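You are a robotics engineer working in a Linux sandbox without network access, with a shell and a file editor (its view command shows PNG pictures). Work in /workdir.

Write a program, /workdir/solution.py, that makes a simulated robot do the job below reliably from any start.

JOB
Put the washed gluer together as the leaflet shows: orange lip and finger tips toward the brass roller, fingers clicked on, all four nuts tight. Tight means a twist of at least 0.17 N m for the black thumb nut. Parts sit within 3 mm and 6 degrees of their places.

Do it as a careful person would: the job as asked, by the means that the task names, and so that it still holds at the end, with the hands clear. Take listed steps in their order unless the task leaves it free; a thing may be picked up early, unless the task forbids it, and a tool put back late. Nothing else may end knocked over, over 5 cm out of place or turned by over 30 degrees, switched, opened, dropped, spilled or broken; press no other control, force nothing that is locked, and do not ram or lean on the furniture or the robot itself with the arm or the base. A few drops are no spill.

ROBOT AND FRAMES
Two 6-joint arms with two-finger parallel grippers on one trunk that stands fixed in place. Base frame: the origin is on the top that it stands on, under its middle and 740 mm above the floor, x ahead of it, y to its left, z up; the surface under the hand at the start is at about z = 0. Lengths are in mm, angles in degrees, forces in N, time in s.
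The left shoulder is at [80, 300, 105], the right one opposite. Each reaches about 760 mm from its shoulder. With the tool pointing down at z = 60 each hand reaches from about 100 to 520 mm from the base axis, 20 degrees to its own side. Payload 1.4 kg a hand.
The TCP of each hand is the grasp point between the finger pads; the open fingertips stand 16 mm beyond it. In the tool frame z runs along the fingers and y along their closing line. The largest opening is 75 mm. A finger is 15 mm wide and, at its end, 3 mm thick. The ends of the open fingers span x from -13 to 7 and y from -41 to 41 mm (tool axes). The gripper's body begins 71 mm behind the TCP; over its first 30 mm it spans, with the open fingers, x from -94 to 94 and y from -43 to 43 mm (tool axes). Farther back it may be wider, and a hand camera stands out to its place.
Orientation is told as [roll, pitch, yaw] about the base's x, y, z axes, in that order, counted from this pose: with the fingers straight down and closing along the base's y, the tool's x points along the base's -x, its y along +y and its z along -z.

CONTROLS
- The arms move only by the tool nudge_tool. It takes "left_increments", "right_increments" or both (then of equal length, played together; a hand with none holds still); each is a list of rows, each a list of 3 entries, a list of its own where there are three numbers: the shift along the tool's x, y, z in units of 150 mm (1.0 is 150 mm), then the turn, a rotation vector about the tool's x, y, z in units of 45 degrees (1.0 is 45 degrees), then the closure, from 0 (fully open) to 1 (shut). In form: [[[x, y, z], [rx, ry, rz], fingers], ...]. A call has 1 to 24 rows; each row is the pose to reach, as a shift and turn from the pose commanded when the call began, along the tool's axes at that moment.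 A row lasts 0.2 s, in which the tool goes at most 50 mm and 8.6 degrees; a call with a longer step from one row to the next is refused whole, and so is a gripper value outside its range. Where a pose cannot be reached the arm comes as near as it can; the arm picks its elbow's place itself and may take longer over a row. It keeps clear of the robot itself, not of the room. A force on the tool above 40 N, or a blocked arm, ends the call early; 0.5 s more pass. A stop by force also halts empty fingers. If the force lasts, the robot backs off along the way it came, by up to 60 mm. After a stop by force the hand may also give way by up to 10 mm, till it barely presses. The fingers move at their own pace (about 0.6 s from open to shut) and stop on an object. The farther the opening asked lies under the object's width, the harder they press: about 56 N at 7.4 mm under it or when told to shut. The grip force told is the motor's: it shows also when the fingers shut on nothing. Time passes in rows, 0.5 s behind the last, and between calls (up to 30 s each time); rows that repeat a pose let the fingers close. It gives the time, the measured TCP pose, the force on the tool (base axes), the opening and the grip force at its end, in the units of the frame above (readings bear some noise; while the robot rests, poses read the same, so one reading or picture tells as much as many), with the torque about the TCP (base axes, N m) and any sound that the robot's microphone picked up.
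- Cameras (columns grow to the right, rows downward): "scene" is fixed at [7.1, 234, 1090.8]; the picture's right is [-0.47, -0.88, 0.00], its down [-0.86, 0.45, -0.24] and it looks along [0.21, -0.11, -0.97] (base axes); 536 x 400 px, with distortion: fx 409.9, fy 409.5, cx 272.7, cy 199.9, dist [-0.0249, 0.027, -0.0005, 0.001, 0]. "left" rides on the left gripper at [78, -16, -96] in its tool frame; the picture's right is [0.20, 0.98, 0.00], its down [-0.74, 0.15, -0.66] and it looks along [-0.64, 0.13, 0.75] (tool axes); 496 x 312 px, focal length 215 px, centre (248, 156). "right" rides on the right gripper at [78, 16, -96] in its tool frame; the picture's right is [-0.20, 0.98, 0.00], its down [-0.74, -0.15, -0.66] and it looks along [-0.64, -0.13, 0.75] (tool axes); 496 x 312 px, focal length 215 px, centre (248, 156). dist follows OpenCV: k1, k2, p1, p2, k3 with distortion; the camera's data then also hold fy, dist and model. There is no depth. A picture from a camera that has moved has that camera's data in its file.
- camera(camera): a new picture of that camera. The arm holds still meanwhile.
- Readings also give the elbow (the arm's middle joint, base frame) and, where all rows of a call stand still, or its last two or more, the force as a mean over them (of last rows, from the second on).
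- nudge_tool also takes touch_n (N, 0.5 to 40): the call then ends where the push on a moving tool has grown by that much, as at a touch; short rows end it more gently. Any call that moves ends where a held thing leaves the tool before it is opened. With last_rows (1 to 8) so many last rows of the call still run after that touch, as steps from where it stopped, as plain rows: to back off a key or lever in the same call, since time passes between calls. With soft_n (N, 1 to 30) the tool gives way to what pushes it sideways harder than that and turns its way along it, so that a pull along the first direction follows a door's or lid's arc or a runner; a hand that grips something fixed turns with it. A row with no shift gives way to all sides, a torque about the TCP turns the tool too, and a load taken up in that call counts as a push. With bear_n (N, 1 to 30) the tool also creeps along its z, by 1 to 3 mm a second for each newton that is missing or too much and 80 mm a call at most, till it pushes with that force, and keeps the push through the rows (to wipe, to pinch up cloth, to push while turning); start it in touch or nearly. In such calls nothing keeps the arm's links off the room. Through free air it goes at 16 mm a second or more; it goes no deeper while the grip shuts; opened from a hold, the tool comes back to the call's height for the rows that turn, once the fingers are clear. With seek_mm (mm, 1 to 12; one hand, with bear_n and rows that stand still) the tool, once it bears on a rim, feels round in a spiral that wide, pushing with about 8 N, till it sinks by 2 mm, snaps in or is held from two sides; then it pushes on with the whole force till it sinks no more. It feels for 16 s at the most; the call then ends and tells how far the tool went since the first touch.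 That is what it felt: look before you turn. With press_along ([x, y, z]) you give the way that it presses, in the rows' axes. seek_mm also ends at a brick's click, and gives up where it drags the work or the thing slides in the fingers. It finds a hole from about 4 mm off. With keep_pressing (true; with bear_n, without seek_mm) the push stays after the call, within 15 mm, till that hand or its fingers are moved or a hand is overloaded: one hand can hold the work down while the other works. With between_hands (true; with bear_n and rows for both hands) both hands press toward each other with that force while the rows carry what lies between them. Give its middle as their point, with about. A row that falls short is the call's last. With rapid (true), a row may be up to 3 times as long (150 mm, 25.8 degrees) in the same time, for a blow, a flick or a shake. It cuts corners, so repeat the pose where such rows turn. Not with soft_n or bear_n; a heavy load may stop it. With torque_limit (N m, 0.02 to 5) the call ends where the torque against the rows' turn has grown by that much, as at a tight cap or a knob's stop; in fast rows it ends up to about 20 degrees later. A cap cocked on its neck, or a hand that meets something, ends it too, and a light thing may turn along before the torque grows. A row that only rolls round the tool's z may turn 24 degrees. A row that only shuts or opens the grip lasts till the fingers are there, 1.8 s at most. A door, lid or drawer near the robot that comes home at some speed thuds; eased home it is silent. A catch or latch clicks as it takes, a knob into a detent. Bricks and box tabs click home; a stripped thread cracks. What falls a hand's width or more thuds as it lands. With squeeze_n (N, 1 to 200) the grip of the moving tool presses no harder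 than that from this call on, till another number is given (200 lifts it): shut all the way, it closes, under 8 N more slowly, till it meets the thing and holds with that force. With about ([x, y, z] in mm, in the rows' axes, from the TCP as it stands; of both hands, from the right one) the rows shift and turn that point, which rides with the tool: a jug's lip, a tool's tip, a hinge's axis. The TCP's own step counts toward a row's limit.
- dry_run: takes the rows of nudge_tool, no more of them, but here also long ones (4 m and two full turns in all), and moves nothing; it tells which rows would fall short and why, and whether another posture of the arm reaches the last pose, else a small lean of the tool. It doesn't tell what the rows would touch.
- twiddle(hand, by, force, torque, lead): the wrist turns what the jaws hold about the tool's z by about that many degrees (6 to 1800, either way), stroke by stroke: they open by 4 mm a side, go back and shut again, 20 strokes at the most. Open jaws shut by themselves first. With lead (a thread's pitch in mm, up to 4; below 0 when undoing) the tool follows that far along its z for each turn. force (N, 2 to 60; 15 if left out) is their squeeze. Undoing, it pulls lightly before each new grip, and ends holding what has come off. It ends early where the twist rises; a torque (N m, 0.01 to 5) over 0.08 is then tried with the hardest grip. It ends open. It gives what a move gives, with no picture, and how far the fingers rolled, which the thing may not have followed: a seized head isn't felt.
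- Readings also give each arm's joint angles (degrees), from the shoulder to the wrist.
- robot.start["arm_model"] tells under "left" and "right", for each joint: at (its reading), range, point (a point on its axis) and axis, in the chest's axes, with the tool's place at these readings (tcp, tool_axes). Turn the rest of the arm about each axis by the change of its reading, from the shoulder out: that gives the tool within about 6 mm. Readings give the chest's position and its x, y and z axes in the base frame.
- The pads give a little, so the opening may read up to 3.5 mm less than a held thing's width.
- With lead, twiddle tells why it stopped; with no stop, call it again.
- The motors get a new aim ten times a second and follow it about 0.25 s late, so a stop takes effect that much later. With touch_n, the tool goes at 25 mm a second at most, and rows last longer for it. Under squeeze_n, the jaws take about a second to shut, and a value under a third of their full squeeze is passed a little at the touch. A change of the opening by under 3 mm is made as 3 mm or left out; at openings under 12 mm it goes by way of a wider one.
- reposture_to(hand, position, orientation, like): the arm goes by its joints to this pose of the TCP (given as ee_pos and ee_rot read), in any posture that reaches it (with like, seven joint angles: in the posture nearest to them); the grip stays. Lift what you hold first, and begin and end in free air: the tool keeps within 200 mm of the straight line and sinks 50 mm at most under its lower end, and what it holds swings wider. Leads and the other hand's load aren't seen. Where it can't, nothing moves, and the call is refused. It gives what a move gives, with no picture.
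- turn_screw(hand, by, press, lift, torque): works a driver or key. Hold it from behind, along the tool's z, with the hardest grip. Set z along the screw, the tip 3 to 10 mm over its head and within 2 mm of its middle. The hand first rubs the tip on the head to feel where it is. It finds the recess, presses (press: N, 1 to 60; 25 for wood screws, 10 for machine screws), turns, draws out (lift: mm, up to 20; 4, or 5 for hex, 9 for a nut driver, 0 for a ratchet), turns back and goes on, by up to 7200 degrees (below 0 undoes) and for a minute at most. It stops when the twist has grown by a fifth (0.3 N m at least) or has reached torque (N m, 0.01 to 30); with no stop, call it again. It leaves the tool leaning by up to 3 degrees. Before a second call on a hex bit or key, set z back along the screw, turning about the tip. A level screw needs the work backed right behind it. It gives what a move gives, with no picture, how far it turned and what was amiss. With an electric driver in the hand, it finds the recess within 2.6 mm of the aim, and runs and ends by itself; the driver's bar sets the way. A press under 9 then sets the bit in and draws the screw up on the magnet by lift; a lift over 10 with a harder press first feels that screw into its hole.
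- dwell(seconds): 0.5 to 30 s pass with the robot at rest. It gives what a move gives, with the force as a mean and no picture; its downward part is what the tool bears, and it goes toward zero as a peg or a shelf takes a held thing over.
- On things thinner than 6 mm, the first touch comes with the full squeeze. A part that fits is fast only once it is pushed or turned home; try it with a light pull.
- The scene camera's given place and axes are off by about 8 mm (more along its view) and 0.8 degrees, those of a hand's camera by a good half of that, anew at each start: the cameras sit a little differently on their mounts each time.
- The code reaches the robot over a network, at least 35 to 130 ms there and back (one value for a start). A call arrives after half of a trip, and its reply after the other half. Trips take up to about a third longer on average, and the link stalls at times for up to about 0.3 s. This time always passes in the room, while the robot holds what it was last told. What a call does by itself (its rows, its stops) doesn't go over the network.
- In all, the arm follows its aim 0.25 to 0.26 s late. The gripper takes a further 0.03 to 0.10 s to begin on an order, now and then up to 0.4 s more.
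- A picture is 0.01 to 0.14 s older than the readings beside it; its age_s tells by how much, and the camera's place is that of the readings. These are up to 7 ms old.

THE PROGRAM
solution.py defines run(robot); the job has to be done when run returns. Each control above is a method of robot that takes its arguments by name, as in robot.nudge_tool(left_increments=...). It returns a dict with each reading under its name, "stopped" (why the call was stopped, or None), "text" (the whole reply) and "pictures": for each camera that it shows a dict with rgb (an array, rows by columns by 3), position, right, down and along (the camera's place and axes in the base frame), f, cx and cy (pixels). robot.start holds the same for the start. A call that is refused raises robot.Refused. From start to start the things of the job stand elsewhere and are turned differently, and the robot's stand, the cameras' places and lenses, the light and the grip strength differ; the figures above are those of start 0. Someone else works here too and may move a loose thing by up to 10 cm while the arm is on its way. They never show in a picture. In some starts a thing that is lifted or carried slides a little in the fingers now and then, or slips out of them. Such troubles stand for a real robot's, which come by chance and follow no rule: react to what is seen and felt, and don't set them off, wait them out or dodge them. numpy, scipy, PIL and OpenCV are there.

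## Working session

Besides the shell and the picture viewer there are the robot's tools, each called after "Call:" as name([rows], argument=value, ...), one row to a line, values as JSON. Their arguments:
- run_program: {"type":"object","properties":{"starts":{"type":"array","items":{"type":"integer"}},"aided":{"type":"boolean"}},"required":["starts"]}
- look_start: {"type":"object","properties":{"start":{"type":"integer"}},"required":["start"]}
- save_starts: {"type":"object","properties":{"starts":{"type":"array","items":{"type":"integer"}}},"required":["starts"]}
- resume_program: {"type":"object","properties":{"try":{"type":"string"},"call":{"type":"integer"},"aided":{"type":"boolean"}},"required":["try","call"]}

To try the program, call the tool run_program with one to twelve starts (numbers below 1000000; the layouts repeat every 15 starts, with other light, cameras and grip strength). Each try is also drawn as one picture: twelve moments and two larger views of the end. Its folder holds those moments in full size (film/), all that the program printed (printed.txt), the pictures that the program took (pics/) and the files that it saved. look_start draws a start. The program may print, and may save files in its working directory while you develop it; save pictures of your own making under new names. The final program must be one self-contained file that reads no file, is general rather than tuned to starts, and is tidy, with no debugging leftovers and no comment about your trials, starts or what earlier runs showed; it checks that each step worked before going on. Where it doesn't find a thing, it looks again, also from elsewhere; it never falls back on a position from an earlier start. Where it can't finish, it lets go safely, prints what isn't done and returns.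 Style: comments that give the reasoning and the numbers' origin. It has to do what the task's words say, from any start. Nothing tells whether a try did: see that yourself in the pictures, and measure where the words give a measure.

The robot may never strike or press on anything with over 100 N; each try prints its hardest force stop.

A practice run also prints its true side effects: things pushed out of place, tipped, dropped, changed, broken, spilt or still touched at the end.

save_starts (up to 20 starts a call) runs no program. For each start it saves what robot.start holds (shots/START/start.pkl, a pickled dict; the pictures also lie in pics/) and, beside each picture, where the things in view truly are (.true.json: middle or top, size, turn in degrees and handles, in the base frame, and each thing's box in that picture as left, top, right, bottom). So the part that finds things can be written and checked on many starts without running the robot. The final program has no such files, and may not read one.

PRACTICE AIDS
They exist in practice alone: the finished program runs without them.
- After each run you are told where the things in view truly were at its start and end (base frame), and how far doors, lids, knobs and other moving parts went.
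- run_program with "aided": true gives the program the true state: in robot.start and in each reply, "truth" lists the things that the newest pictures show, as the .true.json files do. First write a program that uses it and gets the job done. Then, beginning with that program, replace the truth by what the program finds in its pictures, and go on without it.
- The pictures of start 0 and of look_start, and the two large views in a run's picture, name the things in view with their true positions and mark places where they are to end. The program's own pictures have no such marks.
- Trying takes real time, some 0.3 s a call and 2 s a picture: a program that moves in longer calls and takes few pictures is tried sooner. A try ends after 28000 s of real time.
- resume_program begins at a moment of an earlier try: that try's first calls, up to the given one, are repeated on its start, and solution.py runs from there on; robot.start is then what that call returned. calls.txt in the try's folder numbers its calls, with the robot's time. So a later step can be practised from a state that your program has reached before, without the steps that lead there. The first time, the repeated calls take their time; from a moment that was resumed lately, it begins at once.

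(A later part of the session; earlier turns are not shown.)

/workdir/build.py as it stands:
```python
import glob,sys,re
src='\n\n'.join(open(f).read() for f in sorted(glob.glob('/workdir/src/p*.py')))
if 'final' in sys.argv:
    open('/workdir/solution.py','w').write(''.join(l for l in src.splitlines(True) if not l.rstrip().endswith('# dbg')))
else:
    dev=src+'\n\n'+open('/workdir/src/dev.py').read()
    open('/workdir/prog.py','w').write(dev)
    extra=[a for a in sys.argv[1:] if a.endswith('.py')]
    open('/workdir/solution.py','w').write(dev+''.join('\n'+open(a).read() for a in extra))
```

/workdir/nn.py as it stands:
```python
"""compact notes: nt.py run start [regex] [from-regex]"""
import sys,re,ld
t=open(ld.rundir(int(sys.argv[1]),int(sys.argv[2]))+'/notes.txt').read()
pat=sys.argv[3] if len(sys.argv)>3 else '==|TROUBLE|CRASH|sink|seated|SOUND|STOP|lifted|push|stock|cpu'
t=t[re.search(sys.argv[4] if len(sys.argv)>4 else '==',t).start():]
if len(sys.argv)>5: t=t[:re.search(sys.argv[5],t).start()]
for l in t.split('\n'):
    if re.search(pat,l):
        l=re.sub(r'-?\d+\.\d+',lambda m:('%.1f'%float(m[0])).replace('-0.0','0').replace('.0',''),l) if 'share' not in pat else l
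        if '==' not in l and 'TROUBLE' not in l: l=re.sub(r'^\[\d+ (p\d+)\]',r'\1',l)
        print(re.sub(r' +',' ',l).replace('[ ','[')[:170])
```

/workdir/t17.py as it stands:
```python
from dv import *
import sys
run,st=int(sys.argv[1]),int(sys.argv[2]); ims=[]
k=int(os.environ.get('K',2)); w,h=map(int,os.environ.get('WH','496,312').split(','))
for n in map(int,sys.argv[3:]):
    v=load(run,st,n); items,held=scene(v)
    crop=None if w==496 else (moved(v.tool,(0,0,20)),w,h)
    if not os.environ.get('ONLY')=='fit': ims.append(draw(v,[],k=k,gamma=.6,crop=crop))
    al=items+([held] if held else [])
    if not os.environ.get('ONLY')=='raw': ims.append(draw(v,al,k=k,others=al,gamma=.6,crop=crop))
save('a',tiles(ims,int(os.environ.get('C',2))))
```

Call:
run_program(starts=[17,19])

```text
start 17: the program ran to its end; ended at 1942 s after 1206 calls; force stops 0; side effects: none; picture: runs/018_start17/film.png
truly, at the start (base frame, mm): bronze bearing middle [150.0, 425.0, 15.0], turned -115.0 degrees; nylon bearing middle [207.0, -353.0, 16.0], turned -62.0 degrees; bronze bearing middle [344.0, 494.0, 15.0], turned -79.0 degrees; nylon bearing middle [385.0, -317.0, 16.0], turned -52.0 degrees; red cheek cap middle [312.0, -396.0, 5.0], turned -91.0 degrees; steel glue pan middle [239.0, 284.0, 12.0], turned -95.0 degrees; brass glue roller middle [324.0, 315.0, 25.0], turned -90.0 degrees; black rubber roller middle [396.0, 315.0, 25.0], turned -90.0 degrees; orange wiper bar middle [315.0, -179.0, 8.0], turned -91.0 degrees; peg bar middle [372.0, -180.0, 11.0], turned -94.0 degrees; steel feed plate middle [222.0, -163.0, 17.0], turned -96.0 degrees; black thumb nut middle [146.0, 26.0, 7.0], turned -83.0 degrees; black thumb nut middle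 [222.0, 115.0, 7.0], turned -98.0 degrees; black thumb nut middle [194.0, 42.0, 7.0], turned -95.0 degrees; black thumb nut middle [167.0, -49.0, 7.0], turned -99.0 degrees; brass stripper finger middle [418.0, -109.0, 7.0], turned -9.0 degrees
truly, at the end (base frame, mm): red cheek cap middle [354.0, 150.0, 95.0], turned -90.0 degrees; bronze bearing middle [355.0, 150.0, 41.0], turned -90.0 degrees; nylon bearing middle [355.0, 150.0, 72.0], turned 90.0 degrees; red cheek cap middle [354.0, -31.0, 95.0], turned -90.0 degrees; steel glue pan middle [355.0, 61.0, 26.0], turned 90.0 degrees; brass glue roller middle [355.0, 61.0, 46.0], turned 90.0 degrees; black rubber roller middle [355.0, 60.0, 80.0], turned 90.0 degrees; orange wiper bar middle [315.0, 60.0, 49.0], turned -90.0 degrees; peg bar middle [405.0, 60.0, 52.0], turned -90.0 degrees; steel feed plate middle [289.0, 60.0, 70.0], turned -90.0 degrees; black thumb nut middle [327.0, 150.0, 108.0], turned -118.0 degrees; black thumb nut middle [383.0, 150.0, 106.0], turned 47.0 degrees; black thumb nut middle [327.0, -30.0, 112.0], turned 9.0 degrees; black thumb nut middle [383.0, -30.0, 112.0], turned -50.0 degrees; brass stripper finger middle [393.0, 104.0, 64.0], turned -90.0 degrees; brass stripper finger middle [393.0, 16.0, 64.0], turned -90.0 degrees

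start 19: the program ran to its end; ended at 1482 s after 1017 calls; force stops 0; side effects: none; picture: runs/018_start19/film.png
truly, at the start (base frame, mm): nylon bearing middle [379.0, -282.0, 16.0], turned -79.0 degrees; red cheek cap middle [294.0, 482.0, 5.0], turned -75.0 degrees; bronze bearing middle [211.0, 504.0, 15.0], turned -67.0 degrees; nylon bearing middle [485.0, -356.0, 16.0], turned -68.0 degrees; red cheek cap middle [283.0, -390.0, 5.0], turned -108.0 degrees; steel glue pan middle [213.0, 280.0, 12.0], turned -98.0 degrees; brass glue roller middle [324.0, 315.0, 25.0], turned -90.0 degrees; black rubber roller middle [396.0, 315.0, 25.0], turned -90.0 degrees; orange wiper bar middle [291.0, -208.0, 8.0], turned -91.0 degrees; peg bar middle [453.0, -208.0, 11.0], turned -92.0 degrees; steel feed plate middle [106.0, -103.0, 7.0], turned -85.0 degrees; black thumb nut middle [166.0, 96.0, 7.0], turned -105.0 degrees; black thumb nut middle [224.0, 163.0, 7.0], turned -93.0 degrees; black thumb nut middle [186.0, 45.0, 7.0], turned -118.0 degrees; black thumb nut middle [214.0, -57.0, 7.0], turned -74.0 degrees; brass stripper finger middle [476.0, 19.0, 7.0], turned 17.0 degrees
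truly, at the end (base frame, mm): bronze bearing middle [355.0, -30.0, 41.0], turned -90.0 degrees; nylon bearing middle [379.0, -282.0, 16.0], turned -79.0 degrees; red cheek cap middle [294.0, 482.0, 5.0], turned -75.0 degrees; bronze bearing middle [355.0, 150.0, 41.0], turned -90.0 degrees; nylon bearing middle [485.0, -356.0, 16.0], turned -68.0 degrees; red cheek cap middle [283.0, -390.0, 5.0], turned -108.0 degrees; steel glue pan middle [355.0, 61.0, 26.0], turned 90.0 degrees; brass glue roller middle [355.0, 60.0, 46.0], turned 90.0 degrees; black rubber roller middle [396.0, 315.0, 25.0], turned -90.0 degrees; orange wiper bar middle [315.0, 59.0, 49.0], turned -90.0 degrees; peg bar middle [405.0, 61.0, 52.0], turned -90.0 degrees; steel feed plate middle [106.0, -103.0, 7.0], turned -85.0 degrees; black thumb nut middle [166.0, 96.0, 7.0], turned -105.0 degrees; black thumb nut middle [224.0, 163.0, 7.0], turned -93.0 degrees; black thumb nut middle [186.0, 45.0, 7.0], turned -118.0 degrees; black thumb nut middle [214.0, -57.0, 7.0], turned -74.0 degrees
CRASH <run_path>.Trouble: the way is out of reach
```

```bash
cd /workdir && python3 nn.py 18 17 '==|TROUBLE|CRASH|sink|seated|SOUND|STOP|push|end first|cpu' '== wiper' '== thumb' | cut -c1-130 | head -70
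```

```text
== wiper bar ('right', (0, 0, 9), 0, 14) True [302.9 57.9 40.8 0. 0. -0.9 ]
p66 end first -1 0.5,3.5,17,3.6 1.5,0,15.9,3.7 0.5,0.4,13.4,0.9 0.1,1.7,13,0.7
p66 sink 0.2,1.3,7.9 0,1.3,2.2 1,0.6,0.1
p68 seated 0.9 143 [0.8 1.4 -3.2 2.1 -1. 0.2]
[266 p68] == peg bar ('right', (0, 0, 3), 180, 21) True [402.9 56.3 40.8 0. 0. 179.1 ]
[270 p69] TROUBLE it is not where it was
[285 p74] == peg bar ('right', (0, 0, 3), 180, 21) True [402.9 56.3 40.8 0. 0. 179.1 ]
p79 end first 1 -1.5,-3.9,16.6,-3.5 -2.3,0.9,16,-3.6 -0.7,-0.5,15.2,-1.2 0.4,-1,14.8,-0.6
p79 sink -0.1,-1,14.6 0.3,-1.2,3.7 -0.1,-0.8,2.9 -1,-0.1,1.9 -0.8,-0.4,2
p80 end first 1 -1.2,-4.8,14.8,-3.6 -2,0.8,14.2,-3.8 0.2,-0.1,13.8,-0.9 0.5,-0.6,13.3,-0.6
p80 sink 0.1,-0.8,9.7 -0.2,0,1.6 -0.4,-0.2,1.9 -0.6,0,1.9 -0.6,0.1,0.8
p82 seated 0.9 213 [-0.8 -0.3 -0.1 -0.5 0.8 0]
[339 p82] == brass finger ('right', (0, 0, 3), 0, 14) True [402.2 12.8 56.8 0. 0. -0.9]
p89 sink 0.4,1.7,6 0.5,1.4,5.1 0.4,1.5,5.1
p89 push 8 [0.2 1.4 4.1 0.6 -0.6 0.3 ] [-0.8, -1.2, 9.2]
p89 push 12 [-0.1 1.9 3.5 0.5 -0.6 0.2] [0.1, 1.2, 13.5]
p89 push 16 [-0.2 1.4 2.6 0.3 -0.5 0.2] [0.4, 0.5, 16.4]
p89 push 20 [0 1.2 1.7 0.4 -0.5 0.2] [-0.5, 0, 21]
p89 push 24 [-1.2 0.2 -0.3 -0.2 -0.4 0.3] [-0.3, 0.5, 24.1]
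p89 push 28 [-2.3 0.2 -4.5 -0.5 -0.1 0.4] [-4, -2, 23.2]
p90 sink 1.5,0.1,4.1 1.8,0.2,0.8
p90 push 8 [1.5 0.4 -0.7 0.1 -0.3 0.1] [0.7, -1, 6.8]
p90 push 12 [1.4 0.6 -1.6 0.1 -0.3 0.1] [-0.4, -1.4, 9.1]
p90 push 16 [1.7 0 -2.6 -0.1 -0.2 0.1] [0.2, -0.7, 13.7]
p90 SOUND heard: snap
p90 push 20 [2.4 -0.5 -4.2 -0.1 -0.5 -0.1 ] [3.2, 3.7, 18.3]
p90 push 24 [0.9 0.1 -5.3 -0.2 -0.4 0] [-2.8, -2.5, 18.9]
p90 push 28 [0.4 -0.9 -7.8 -0.6 -0.1 0.1] [-1.6, -1.5, 24]
p92 seated 0.8 161 [1.8 -0.5 -1.1 -1 -0.2 -0.2]
[407 p92] == brass finger ('right', (0, 0, 3), 0, 0) False [140. 100. 0. 0. 0. -20.]
[428 p96] == brass finger ('left', (0, 0, 3), 0, 7) True [402.9 56.3 56.8 0. 0. -0.9 ]
p101 sink 0.9,1.2,2.7 0.3,0.1,2.2 0.5,0.1,2.2 0.6,0.4,1.8
p101 push 8 [1 1.6 0.7 -0.1 -0.5 0.1 ] [-5.2, 4.1, 7.7]
p101 push 12 [0.7 0.5 0.6 -0.1 -0.6 -0. ] [3.9, -1.2, 13.5]
p101 push 16 [0.1 -0. -0.3 0 -0.6 -0.1] [0.5, -0.6, 16.4]
p101 SOUND heard: snap
p101 push 20 [-0.5 0.6 -1.1 0.2 -0.4 -0.1] [-1.1, 0.1, 19.2]
p101 push 24 [-0.4 0.9 -2 0.3 -0.3 0] [0, 0.6, 23]
p101 push 28 [-0.4 1.1 -3.2 0.5 -0.2 -0.1] [-2.9, 1.7, 24.7]
p103 seated 0.9 169 [0.8 0.1 -0.3 0.5 -0.9 -0.3]
[469 p103] == brass finger ('right', (0, 0, 3), 0, 28) False [160. 100. 0. 0. 0. 0.]
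[493 p107] == brass finger ('left', (0, 0, 3), 0, 7) True [403.6 99.8 56.8 0. 0. -0.9 ]
p112 sink 0,-0.3,6.1 0.4,0.1,5.8 0.3,-0.2,5.8 0.2,-0.5,5.5
p112 push 8 [1 0.4 5 -0.4 -0.8 0.1] [0.8, -0.1, 10.8]
p112 push 12 [0.5 0 4.2 -0.3 -0.9 0] [-4.9, 1.6, 11.9]
p112 push 16 [1.1 0.4 4.3 -0.2 -1 0.1] [-2, 1.2, 15.9]
p112 push 20 [1.3 0.6 4 -0.2 -1 0.1] [-0.7, 0, 21.3]
p112 push 24 [0.3 0.6 2.8 0 -0.9 0] [0.4, 0, 24.5]
p112 push 28 [0.7 1.1 1.2 0.3 -0.8 0] [-2, 0.2, 25.6]
p113 sink -0.5,-0.3,5.5 -0.1,0.3,4.7 -0.7,-0.7,4.7
p113 push 8 [-0.3 -0.5 4.2 -0.3 -0.6 -0.1] [-1.2, 1.3, 10]
p113 push 12 [0.3 0.2 4 -0.3 -0.6 0] [-0.7, 0.2, 14]
p113 push 16 [-0.3 -0.5 3.4 -0.2 -0.7 -0.1 ] [-0.3, 0.7, 17.8]
p113 push 20 [-0.1 0.1 2.9 0 -0.7 -0.1] [-4.2, 1.5, 19.4]
p113 push 24 [0.4 0.5 2.4 0 -0.7 -0.1] [-1.7, 1.2, 23.8]
p113 push 28 [-1.4 0.7 0.2 0.3 -0.5 -0.1] [-1.5, 1.3, 27.3]
p115 sink 0,-0.5,4.9 0.2,-0.4,4.8 0.4,0.3,5 0.1,-0.4,4.8
p115 push 8 [0.3 0 4.1 -0.3 -0.6 -0.1] [0.4, 0.4, 9.8]
p115 push 12 [0.6 0.5 3.7 -0.3 -0.8 -0.1] [0.6, -0.9, 14.5]
p115 push 16 [0.2 0 3.4 -0.3 -0.8 -0.2] [1.1, -1, 17.6]
p115 push 20 [-0.4 -0.8 2.8 0 -0.8 -0.3] [-5, 2.3, 18.5]
p115 push 24 [0 0.6 2.3 0.3 -0.9 -0.2] [-0.5, 1, 25.3]
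p115 push 28 [-1.3 0.8 -0.4 0.5 -0.7 -0.3 ] [-1, 0.2, 27.4]
p116 sink 0.3,0.1,2 0.8,-0.1,0.1
p116 push 8 [1.1 0.3 -1 -0.1 -0.4 -0. ] [0, 0.2, 8.6]
p116 push 12 [1.2 0.6 -1.4 0.2 -0.5 -0.1] [-1.1, 0.5, 10.2]
p116 SOUND heard: snap
p116 push 16 [0.8 1.4 -2.7 0.3 -0.4 0] [0.4, 0, 14.3]
p116 push 20 [0.4 0.9 -3.2 0.4 -0.4 -0.2] [-1.8, 0.1, 17.9]
p116 push 24 [0.7 1.2 -3.2 0.3 -0.7 -0.1] [0.2, 0.2, 22.4]
```

```bash
cd /workdir && sed -n '/== thumb/,$p' runs/018_start17/notes.txt | grep -E '==|stroke|range|sink|SOUND|TROUBLE' | sed 's/^\[[0-9]* //; s/  */ /g' | cut -c1-170 | head -48
```

```text
p158] == thumb nut ('left', (0, 0, 2), 270, 7) True [382.29 146.63 99.8 0. 0. 89.1 ]
p161] range -10.00 140.00
p163] sink -0.2,-1.0,11.2 -0.5,-0.8,6.4 -0.7,-0.7,5.7
p164] stroke 0 200 51.90 1.0,0.1,5.7/-0.07 -0.1,-1.2,6.2/0.10 0.2,-0.5,5.9/0.08 0.5,-1.0,5.8/0.12 0.01 [-0.02 -0.55 6. ] 0.95
p165] stroke 1 15 11.20 0.1,-0.5,5.1/-0.04 -0.4,-0.9,4.5/0.06 -0.0,-0.3,4.9/0.08 0.2,0.1,4.5/0.06 0.09 [-0.1 -0.45 5.64] 0.96
p166] stroke 2 15 11.70 -0.6,-1.2,5.0/-0.02 -1.7,-1.0,4.6/0.10 -1.2,0.5,4.8/0.08 0.6,1.1,4.3/0.16 0.05 [-0.17 -0.29 5.19] 0.96
p167] stroke 3 15 12.50 0.2,-0.5,3.4/-0.03 -0.8,-1.1,3.3/0.13 -0.7,-0.3,3.0/0.07 0.5,0.6,3.3/0.14 0.09 [-0.07 -0.55 4.93] 0.96
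p168] stroke 4 15 11.90 0.0,-0.6,4.1/-0.09 -0.5,-1.1,3.8/0.08 0.1,-0.2,3.8/0.11 0.5,0.1,3.5/0.10 0.08 [-0.21 -0.38 4.5 ] 0.97
p169] stroke 5 15 12.30 -0.3,-1.2,4.0/-0.03 -0.4,-0.7,3.9/0.08 -0.3,-0.4,4.0/0.15 0.6,0.3,3.5/0.07 0.17 [-0.07 -0.45 4. ] 0.95
p170] stroke 6 15 12.60 0.7,0.0,3.4/-0.04 0.6,-1.1,3.4/0.08 0.4,-1.5,3.3/0.07 0.6,-1.0,3.2/0.17 0.07 [-0.12 -0.59 3.8 ] 0.95
p171] stroke 7 15 12.70 -0.0,-0.6,2.6/0.01 -1.1,-0.9,2.4/0.07 -0.6,-0.1,2.6/0.10 0.5,0.2,2.5/0.09 0.08 [-0.04 -0.54 3.22] 0.97
p172] stroke 8 15 12.80 0.4,-0.4,2.7/-0.09 0.1,-0.6,2.6/0.08 0.2,-0.8,2.8/0.15 0.5,-0.5,2.5/0.08 0.06 [-0.15 -0.31 2.74] 0.97
p173] stroke 9 15 13.20 0.3,-0.7,2.7/-0.08 0.5,-0.0,2.6/0.07 -0.1,-1.0,2.6/0.10 0.6,-0.6,2.7/0.16 0.08 [-0.22 -0.4 2.4 ] 0.96
p174] stroke 10 15 13.10 -0.2,-1.2,1.3/-0.07 -0.6,-1.3,1.3/0.08 -0.0,-0.6,1.6/0.11 0.7,-0.2,1.2/0.12 0.09 [-0.1 -0.44 1.91] 0.94
p175] stroke 11 15 12.60 -0.5,-1.4,1.6/-0.03 -1.1,-1.1,1.5/0.04 -0.6,0.0,1.5/0.08 0.8,0.3,1.5/0.19 0.06 [ 0.05 -0.48 1.48] 0.93
p176] stroke 12 15 11.80 -0.2,-0.9,0.2/-0.07 -1.2,-0.7,0.3/0.11 -0.3,0.5,0.4/0.03 0.6,0.4,0.1/0.16 0.08 [-0.05 -0.5 1.21] 0.95
p177] stroke 13 15 13.60 -0.1,-0.9,0.9/-0.03 -1.0,-1.0,0.6/0.06 -0.5,-0.2,0.6/0.17 1.4,1.3,0.6/0.17 0.09 [-0.03 -0.48 0.71] 0.95
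p178] stroke 14 15 10.00 0.2,-0.6,1.1/-0.14 -0.7,-1.0,1.1/0.07 -0.7,-0.5,0.7/0.10 0.2,-2.9,0.5/0.27 0.11 [ 0.07 -0.4 0.34] 0.92
p179] stroke 15 15 10.20 0.2,-0.7,-0.3/-0.06 2.5,-1.0,0.2/0.22 1.0,-1.5,0.1/0.12 0.4,-2.6,-0.1/0.26 0.11 [ 0.07 -0.54 0.43] 0.96
p179] == thumb nut ('left', (0, 0, 2), 270, 7) True [326.3 147.5 99.8 0. 0. 89.1]
p182] range -17.50 132.50
p184] sink -0.2,-0.3,10.9 -0.4,0.4,7.0 -0.2,-0.4,6.8 -0.3,0.1,6.0
p185] stroke 0 200 52.00 0.1,-0.3,6.0/-0.03 -0.3,-0.4,6.5/0.09 0.1,-0.2,6.2/0.05 0.9,0.5,6.1/0.11 0.05 [-0.1 -0.4 6.2] 0.90
p186] stroke 1 15 12.10 0.5,-0.1,6.0/-0.02 1.1,0.1,5.9/0.08 0.5,-1.1,5.6/0.08 0.1,-1.0,5.3/0.16 0.07 [-0.14 -0.42 5.85] 0.88
p187] stroke 2 15 9.10 -0.1,-0.1,5.8/-0.06 -1.0,-0.7,5.4/0.10 -0.2,0.0,5.5/0.10 0.4,-0.0,5.0/0.10 0.07 [-0.04 -0.52 5.39] 0.88
p188] stroke 3 15 12.30 -1.2,-0.9,4.7/0.01 -2.2,-0.2,4.6/0.05 -1.5,1.4,4.7/0.09 0.9,2.1,4.3/0.15 0.07 [-0.1 -0.44 5.07] 0.89
p189] stroke 4 15 13.90 -0.3,-0.3,4.5/-0.07 -0.9,-0.4,4.4/0.09 -0.3,0.4,4.1/0.09 0.1,0.7,4.2/0.17 0.07 [-0.11 -0.46 4.55] 0.91
p190] stroke 5 15 10.20 -0.2,-0.5,3.4/-0.04 -1.4,-0.2,3.3/0.11 -0.9,1.2,3.4/0.09 0.5,1.5,3.2/0.20 0.06 [-0.07 -0.46 4.14] 0.87
p191] stroke 6 15 12.30 -1.1,-1.0,3.6/-0.05 -1.9,-0.0,3.3/0.09 -1.3,1.4,3.3/0.04 0.7,1.4,3.0/0.22 0.07 [-0.15 -0.58 3.79] 0.92
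p192] stroke 7 25 22.60 -0.8,-0.6,4.0/-0.04 -1.5,-0.2,4.0/0.08 -0.8,0.8,3.7/0.12 0.6,0.8,3.6/0.19 0.08 [-0.06 -0.42 3.54] 0.93
p193] stroke 8 35 30.00 -0.4,-0.4,3.0/-0.04 -0.5,0.7,2.6/0.08 -0.2,1.2,2.8/0.11 0.7,0.4,2.5/0.08 0.03 [-0.14 -0.44 3.12] 0.88
p194] stroke 9 200 52.30 -0.2,-0.4,3.4/-0.06 -1.0,-0.4,3.7/0.04 -0.1,1.1,2.8/0.09 0.7,0.3,3.1/0.12 0.04 [-0.01 -0.54 2.63] 0.92
p195] stroke 10 200 52.20 -0.4,-0.5,1.7/-0.06 -1.5,-0.6,1.9/0.09 -0.4,0.4,1.6/0.07 0.5,0.5,1.5/0.12 0.06 [-0.1 -0.4 2.11] 0.88
p195] == thumb nut ('right', (0, 0, 2), 90, 14) True [379.47 -33.35 99.8 0. 0. -90.9 ]
p198] range -105 10
p200] sink -0.3,0.2,7.0 -0.0,1.3,6.3 0.5,0.3,5.7 0.2,0.8,5.0
p201] stroke 0 200 51.90 0.1,0.9,5.0/-0.15 0.8,-0.3,6.4/0.08 1.0,-0.6,5.6/0.16 0.9,-0.5,5.2/0.07 0.05 [-0.47 0.26 7.88] 0.88
p202] stroke 1 15 9.20 -0.2,-0.8,8.9/-0.14 -0.8,-0.8,8.6/0.09 -2.3,-0.9,8.1/0.09 -2.9,1.1,7.9/0.29 0.09 [-0.46 0.35 7.27] 0.80
p203] stroke 2 15 9.90 0.1,-0.4,8.6/0.12 -1.1,-1.2,8.0/0.01 -1.0,-1.3,8.1/0.10 -2.1,1.0,7.7/0.17 0.09 [-0.58 -0.02 6.76] 0.83
p203] == thumb nut ('right', (0, 0, 2), 90, 14) True [323.48 -32.47 99.8 0. 0. -90.9 ]
p206] range -117.50 32.50
p208] sink 0.6,-0.0,8.4 0.7,0.8,4.3 0.9,-0.2,4.6 0.9,-0.3,4.2
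p209] stroke 0 200 51.80 0.9,0.2,4.2/0.03 0.7,0.6,4.4/0.10 1.2,0.1,4.1/0.11 1.0,-0.3,4.3/0.23 0.08 [-0.17 0.07 5.44] 0.90
p210] stroke 1 15 11.60 0.4,0.5,6.2/-0.08 1.7,0.4,5.9/0.06 2.2,-0.1,5.4/0.12 0.6,0.2,5.3/0.19 0.07 [-0.08 -0.15 5.18] 0.85
p210] == feed plate ('right', (0, 0, -1), 180, 7) True [286.9 58.11 62.9 0. 0. 179.1 ]
p215] sink 0.1,-0.6,3.9 0.4,-1.0,-0.8
```

```bash
cd /workdir
python3 nn.py 18 19 '==|TROUBLE|CRASH|sink|SOUND|STOP|end first|cpu|pegs|held' '== brass f' | cut -c1-130 | head -60; tail -12 runs/018_start19/notes.txt | cut -c1-150; python3 nn.py 18 17 'lying|stock' '== peg' '== brass f'
```

```text
== brass finger ('right', (0, 0, 3), 0, 14) True [401 18.9 56.8 0. 0. 0.5]
p92 held 0.8 130 [-0.5 -0.1 1.3 0 -1.9 -0.5]
p93 held 0.9 139 [2.4 0.2 3.9 0.1 -3.4 0.1]
p93 pegs 0.9 239 [0.2 0.2 0.4 0.1 -1.1 -0.2]
[387 p93] TROUBLE the way is out of reach
p94 held 0.8 139 [-0.1 0 0.5 0.1 -1.9 -0.2 ]
[399 p94] == brass finger ('right', (0, 0, 3), 0, 14) True [401 18.9 56.8 0. 0. 0.5]
p97 held 0.8 129 [-0.5 -0.1 0.9 -0.1 -1.5 -0.5 ]
p98 held 0.8 127 [-0.4 -0.1 0.5 0 -2.5 -0.4]
p98 pegs 0.9 254 [0 -0.1 0 0 -1 -0.1]
p99 held 0.8 124 [-0.2 0 0.7 -0.1 1.5 0]
p99 pegs 0.9 249 [-0.1 -0.1 0 0 -1 -0.1]
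p100 held 0.8 117 [-0.7 0 -0.5 0 4.8 0.5]
p100 pegs 0.9 256 [-0.1 -0.1 0.1 -0.1 -1.1 -0.1 ]
p101 held 0.8 118 [0.1 0 -0.3 0 -1 0. ]
p101 pegs 0.9 238 [0.4 0.1 0.5 0 -1.1 0]
p101 sink 0.2,0.3,4.8 -0.1,0.7,4.7 0.2,0.3,4.4 -0.3,0.7,4.2
p102 held 0.8 118 [0.1 -0. 0. 0.1 1.6 0.2]
p102 pegs 0.9 231 [0.4 0.3 0.7 0.2 -1.1 -0.2]
p103 held 0.9 119 [-0.1 -0.1 0.1 0.1 -0.5 0.1]
p103 pegs 0.7 234 [1 0.5 0.5 0.1 -0.4 0]
p103 sink 0.5,0.9,3.1 0.9,1,1.1 1.3,0.7,0.7
p103 SOUND heard: snap
p104 pegs 0.5 231 [0.2 0.3 0.1 0.1 0. -0.1]
p105 pegs 0.8 234 [0.3 0.3 0.3 0.1 -1.1 -0.1]
[480 p105] == brass finger ('right', (0, 0, 3), 0, 21) True [400.6 62.4 56.8 0. 0. 0.5]
p108 held 0.9 128 [-0.2 -0.4 -0.3 -0.1 -3.6 -0.4]
p109 held 0.8 124 [-0.8 -0.2 1.6 -0.2 1.3 -0.1]
p109 pegs 0.9 208 [0.1 0.4 0.2 0.1 -1.2 -0.1]
p110 held 0.9 125 [-0.5 -0.2 0.8 -0.1 -0.5 0.2]
p110 pegs 0.9 210 [0.4 0.5 0.5 0.3 -1 -0.2 ]
p111 held 0.8 122 [-0.3 0 0.4 0.1 -0.5 0.2]
p111 pegs 0.7 191 [0.7 0.3 0.5 0.3 -0.5 -0.3]
p112 held 0.8 118 [-0.2 -0.1 0.4 0 -0.8 0]
p112 pegs 0.9 195 [0.1 0.4 0.3 0.1 -1.1 -0.1]
p112 sink -1.2,1.1,3.7 -0.1,0.2,3.3 -0.1,0.1,3.2
p113 held 0.8 118 [-0.1 0 0.1 -0.1 0 0]
p113 pegs 0.9 198 [0.1 0.4 0.2 0.1 -1.2 0]
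p113 sink 1.5,-0.7,5.2 1,0,4.4 1,0,4 1.6,-0.4,3.9
p114 held 0.8 118 [-0.1 0 0 0 -0.2 -0.1 ]
p114 pegs 0.9 189 [0.3 0.7 0.5 0.2 -1 -0.1]
p115 held 0.8 118 [0.2 0 -0.1 -0.1 0 0.1]
p115 pegs 0.9 193 [0.3 0.6 0.6 0.3 -0.9 -0.2]
p115 sink 0.5,0.8,4.4 0.7,0.6,3.7 1.1,0.6,3.4 1.1,0.8,2.9
p116 held 0.8 117 [-0.8 -0.1 0.6 0.1 1.8 -0.3]
p116 pegs 0.8 198 [0.4 0.6 0.4 0.2 -1 -0.2]
p117 held 0.8 115 [0.2 0 0.2 0 -1.8 0.1]
p117 pegs 0.8 192 [0.2 0.5 0.3 0.2 -1 -0.1 ]
p118 held 0.8 116 [0.1 -0.1 -0.2 -0.2 -0.6 0.1]
p118 pegs 0.8 192 [0.2 0.6 0.3 0.1 -1.2 -0.1]
p118 sink -0.8,0.3,4 -0.6,0.4,4 0.3,-0.5,3.2 0,-0.2,3.2
p119 held 0.8 116 [0 0 0 -0.1 0.4 0.1]
p119 pegs 0.9 197 [0.3 0.3 0.3 0.1 -1.1 -0.1]
p120 held 0.8 114 [-0.5 -0.1 0.6 0.2 0.2 0]
p120 pegs 0.9 197 [0.2 0.5 0.3 0.2 -1.2 -0.1]
p120 sink -0.2,-0.5,2.8 -0.4,-0.2,2.3 0.4,-0.9,1.6 0,-0.4,1.5
p121 held 0.8 114 [-0.1 0 0.3 0 -0.7 0.1]
p121 pegs 0.8 191 [0.5 0.2 0.7 0.2 -0.7 -0.2]
p121 sink 0.1,-0.1,3.3 0.4,-0.3,2.3 0.9,-0.7,1.5 0.4,-0.3,1.8
p122 held 0.8 114 [0.1 -0.1 0.1 0.1 -1.2 -0.2]
    ~~~~~~~~~~~~~^^^^^^^^^^^^^^^^^^^^^^
  File "solution.py", line 1564, in put_down
    self.let_go(arm, shift(*(arm.pose @ part.in_hand)[:2, 3], pose[2, 3]) @ turn(yaw=yaw_of(pose)), HOVER)
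    ~~~~~~~~~~~^^^^^^^^^^^^^^^^^^^^^^^^^^^^^^^^^^^^^^^^^^^^^^^^^^^^^^^^^^^^^^^^^^^^^^^^^^^^^^^^^^^^^^^^^^^
  File "solution.py", line 1555, in let_go
    arm.straight(raised(arm.pose_at(arm.goal), rise), step=8)
    ~~~~~~~~~~~~^^^^^^^^^^^^^^^^^^^^^^^^^^^^^^^^^^^^^^^^^^^^^
  File "solution.py", line 795, in straight
    raise Trouble("the way is out of reach")
<run_path>.Trouble: the way is out of reach

[1017 p142] cpu 65.11 real 1553.02 clock 1482.20
p69 lying 0.1 0 219 [6.6 -1.6 -0.1 0.1 -0. -0.8]
p74 stock peg bar 0.9@315,-180,-0,175 0.6@500,177,-0,13
p75 lying 0.8 0.8 243 [-2 -0.7 -0.4 -0.1 0 -0.4]
p76 lying 0.7 0.7 257 [-0.5 0.6 -0.1 -0.2 0 -0. ]
```

```bash
cd /workdir && export OMP_NUM_THREADS=1 OPENBLAS_NUM_THREADS=1 && python3 build.py e2.py && sed -i 's/(0,0,20)),w,h/(0,0,float(os.environ.get("Z",20)))),w,h/' t17.py && K=6 WH=80,80 C=4 Z=15 python3 t17.py 18 19 108 109 112 121
```

```text
(no output)
```

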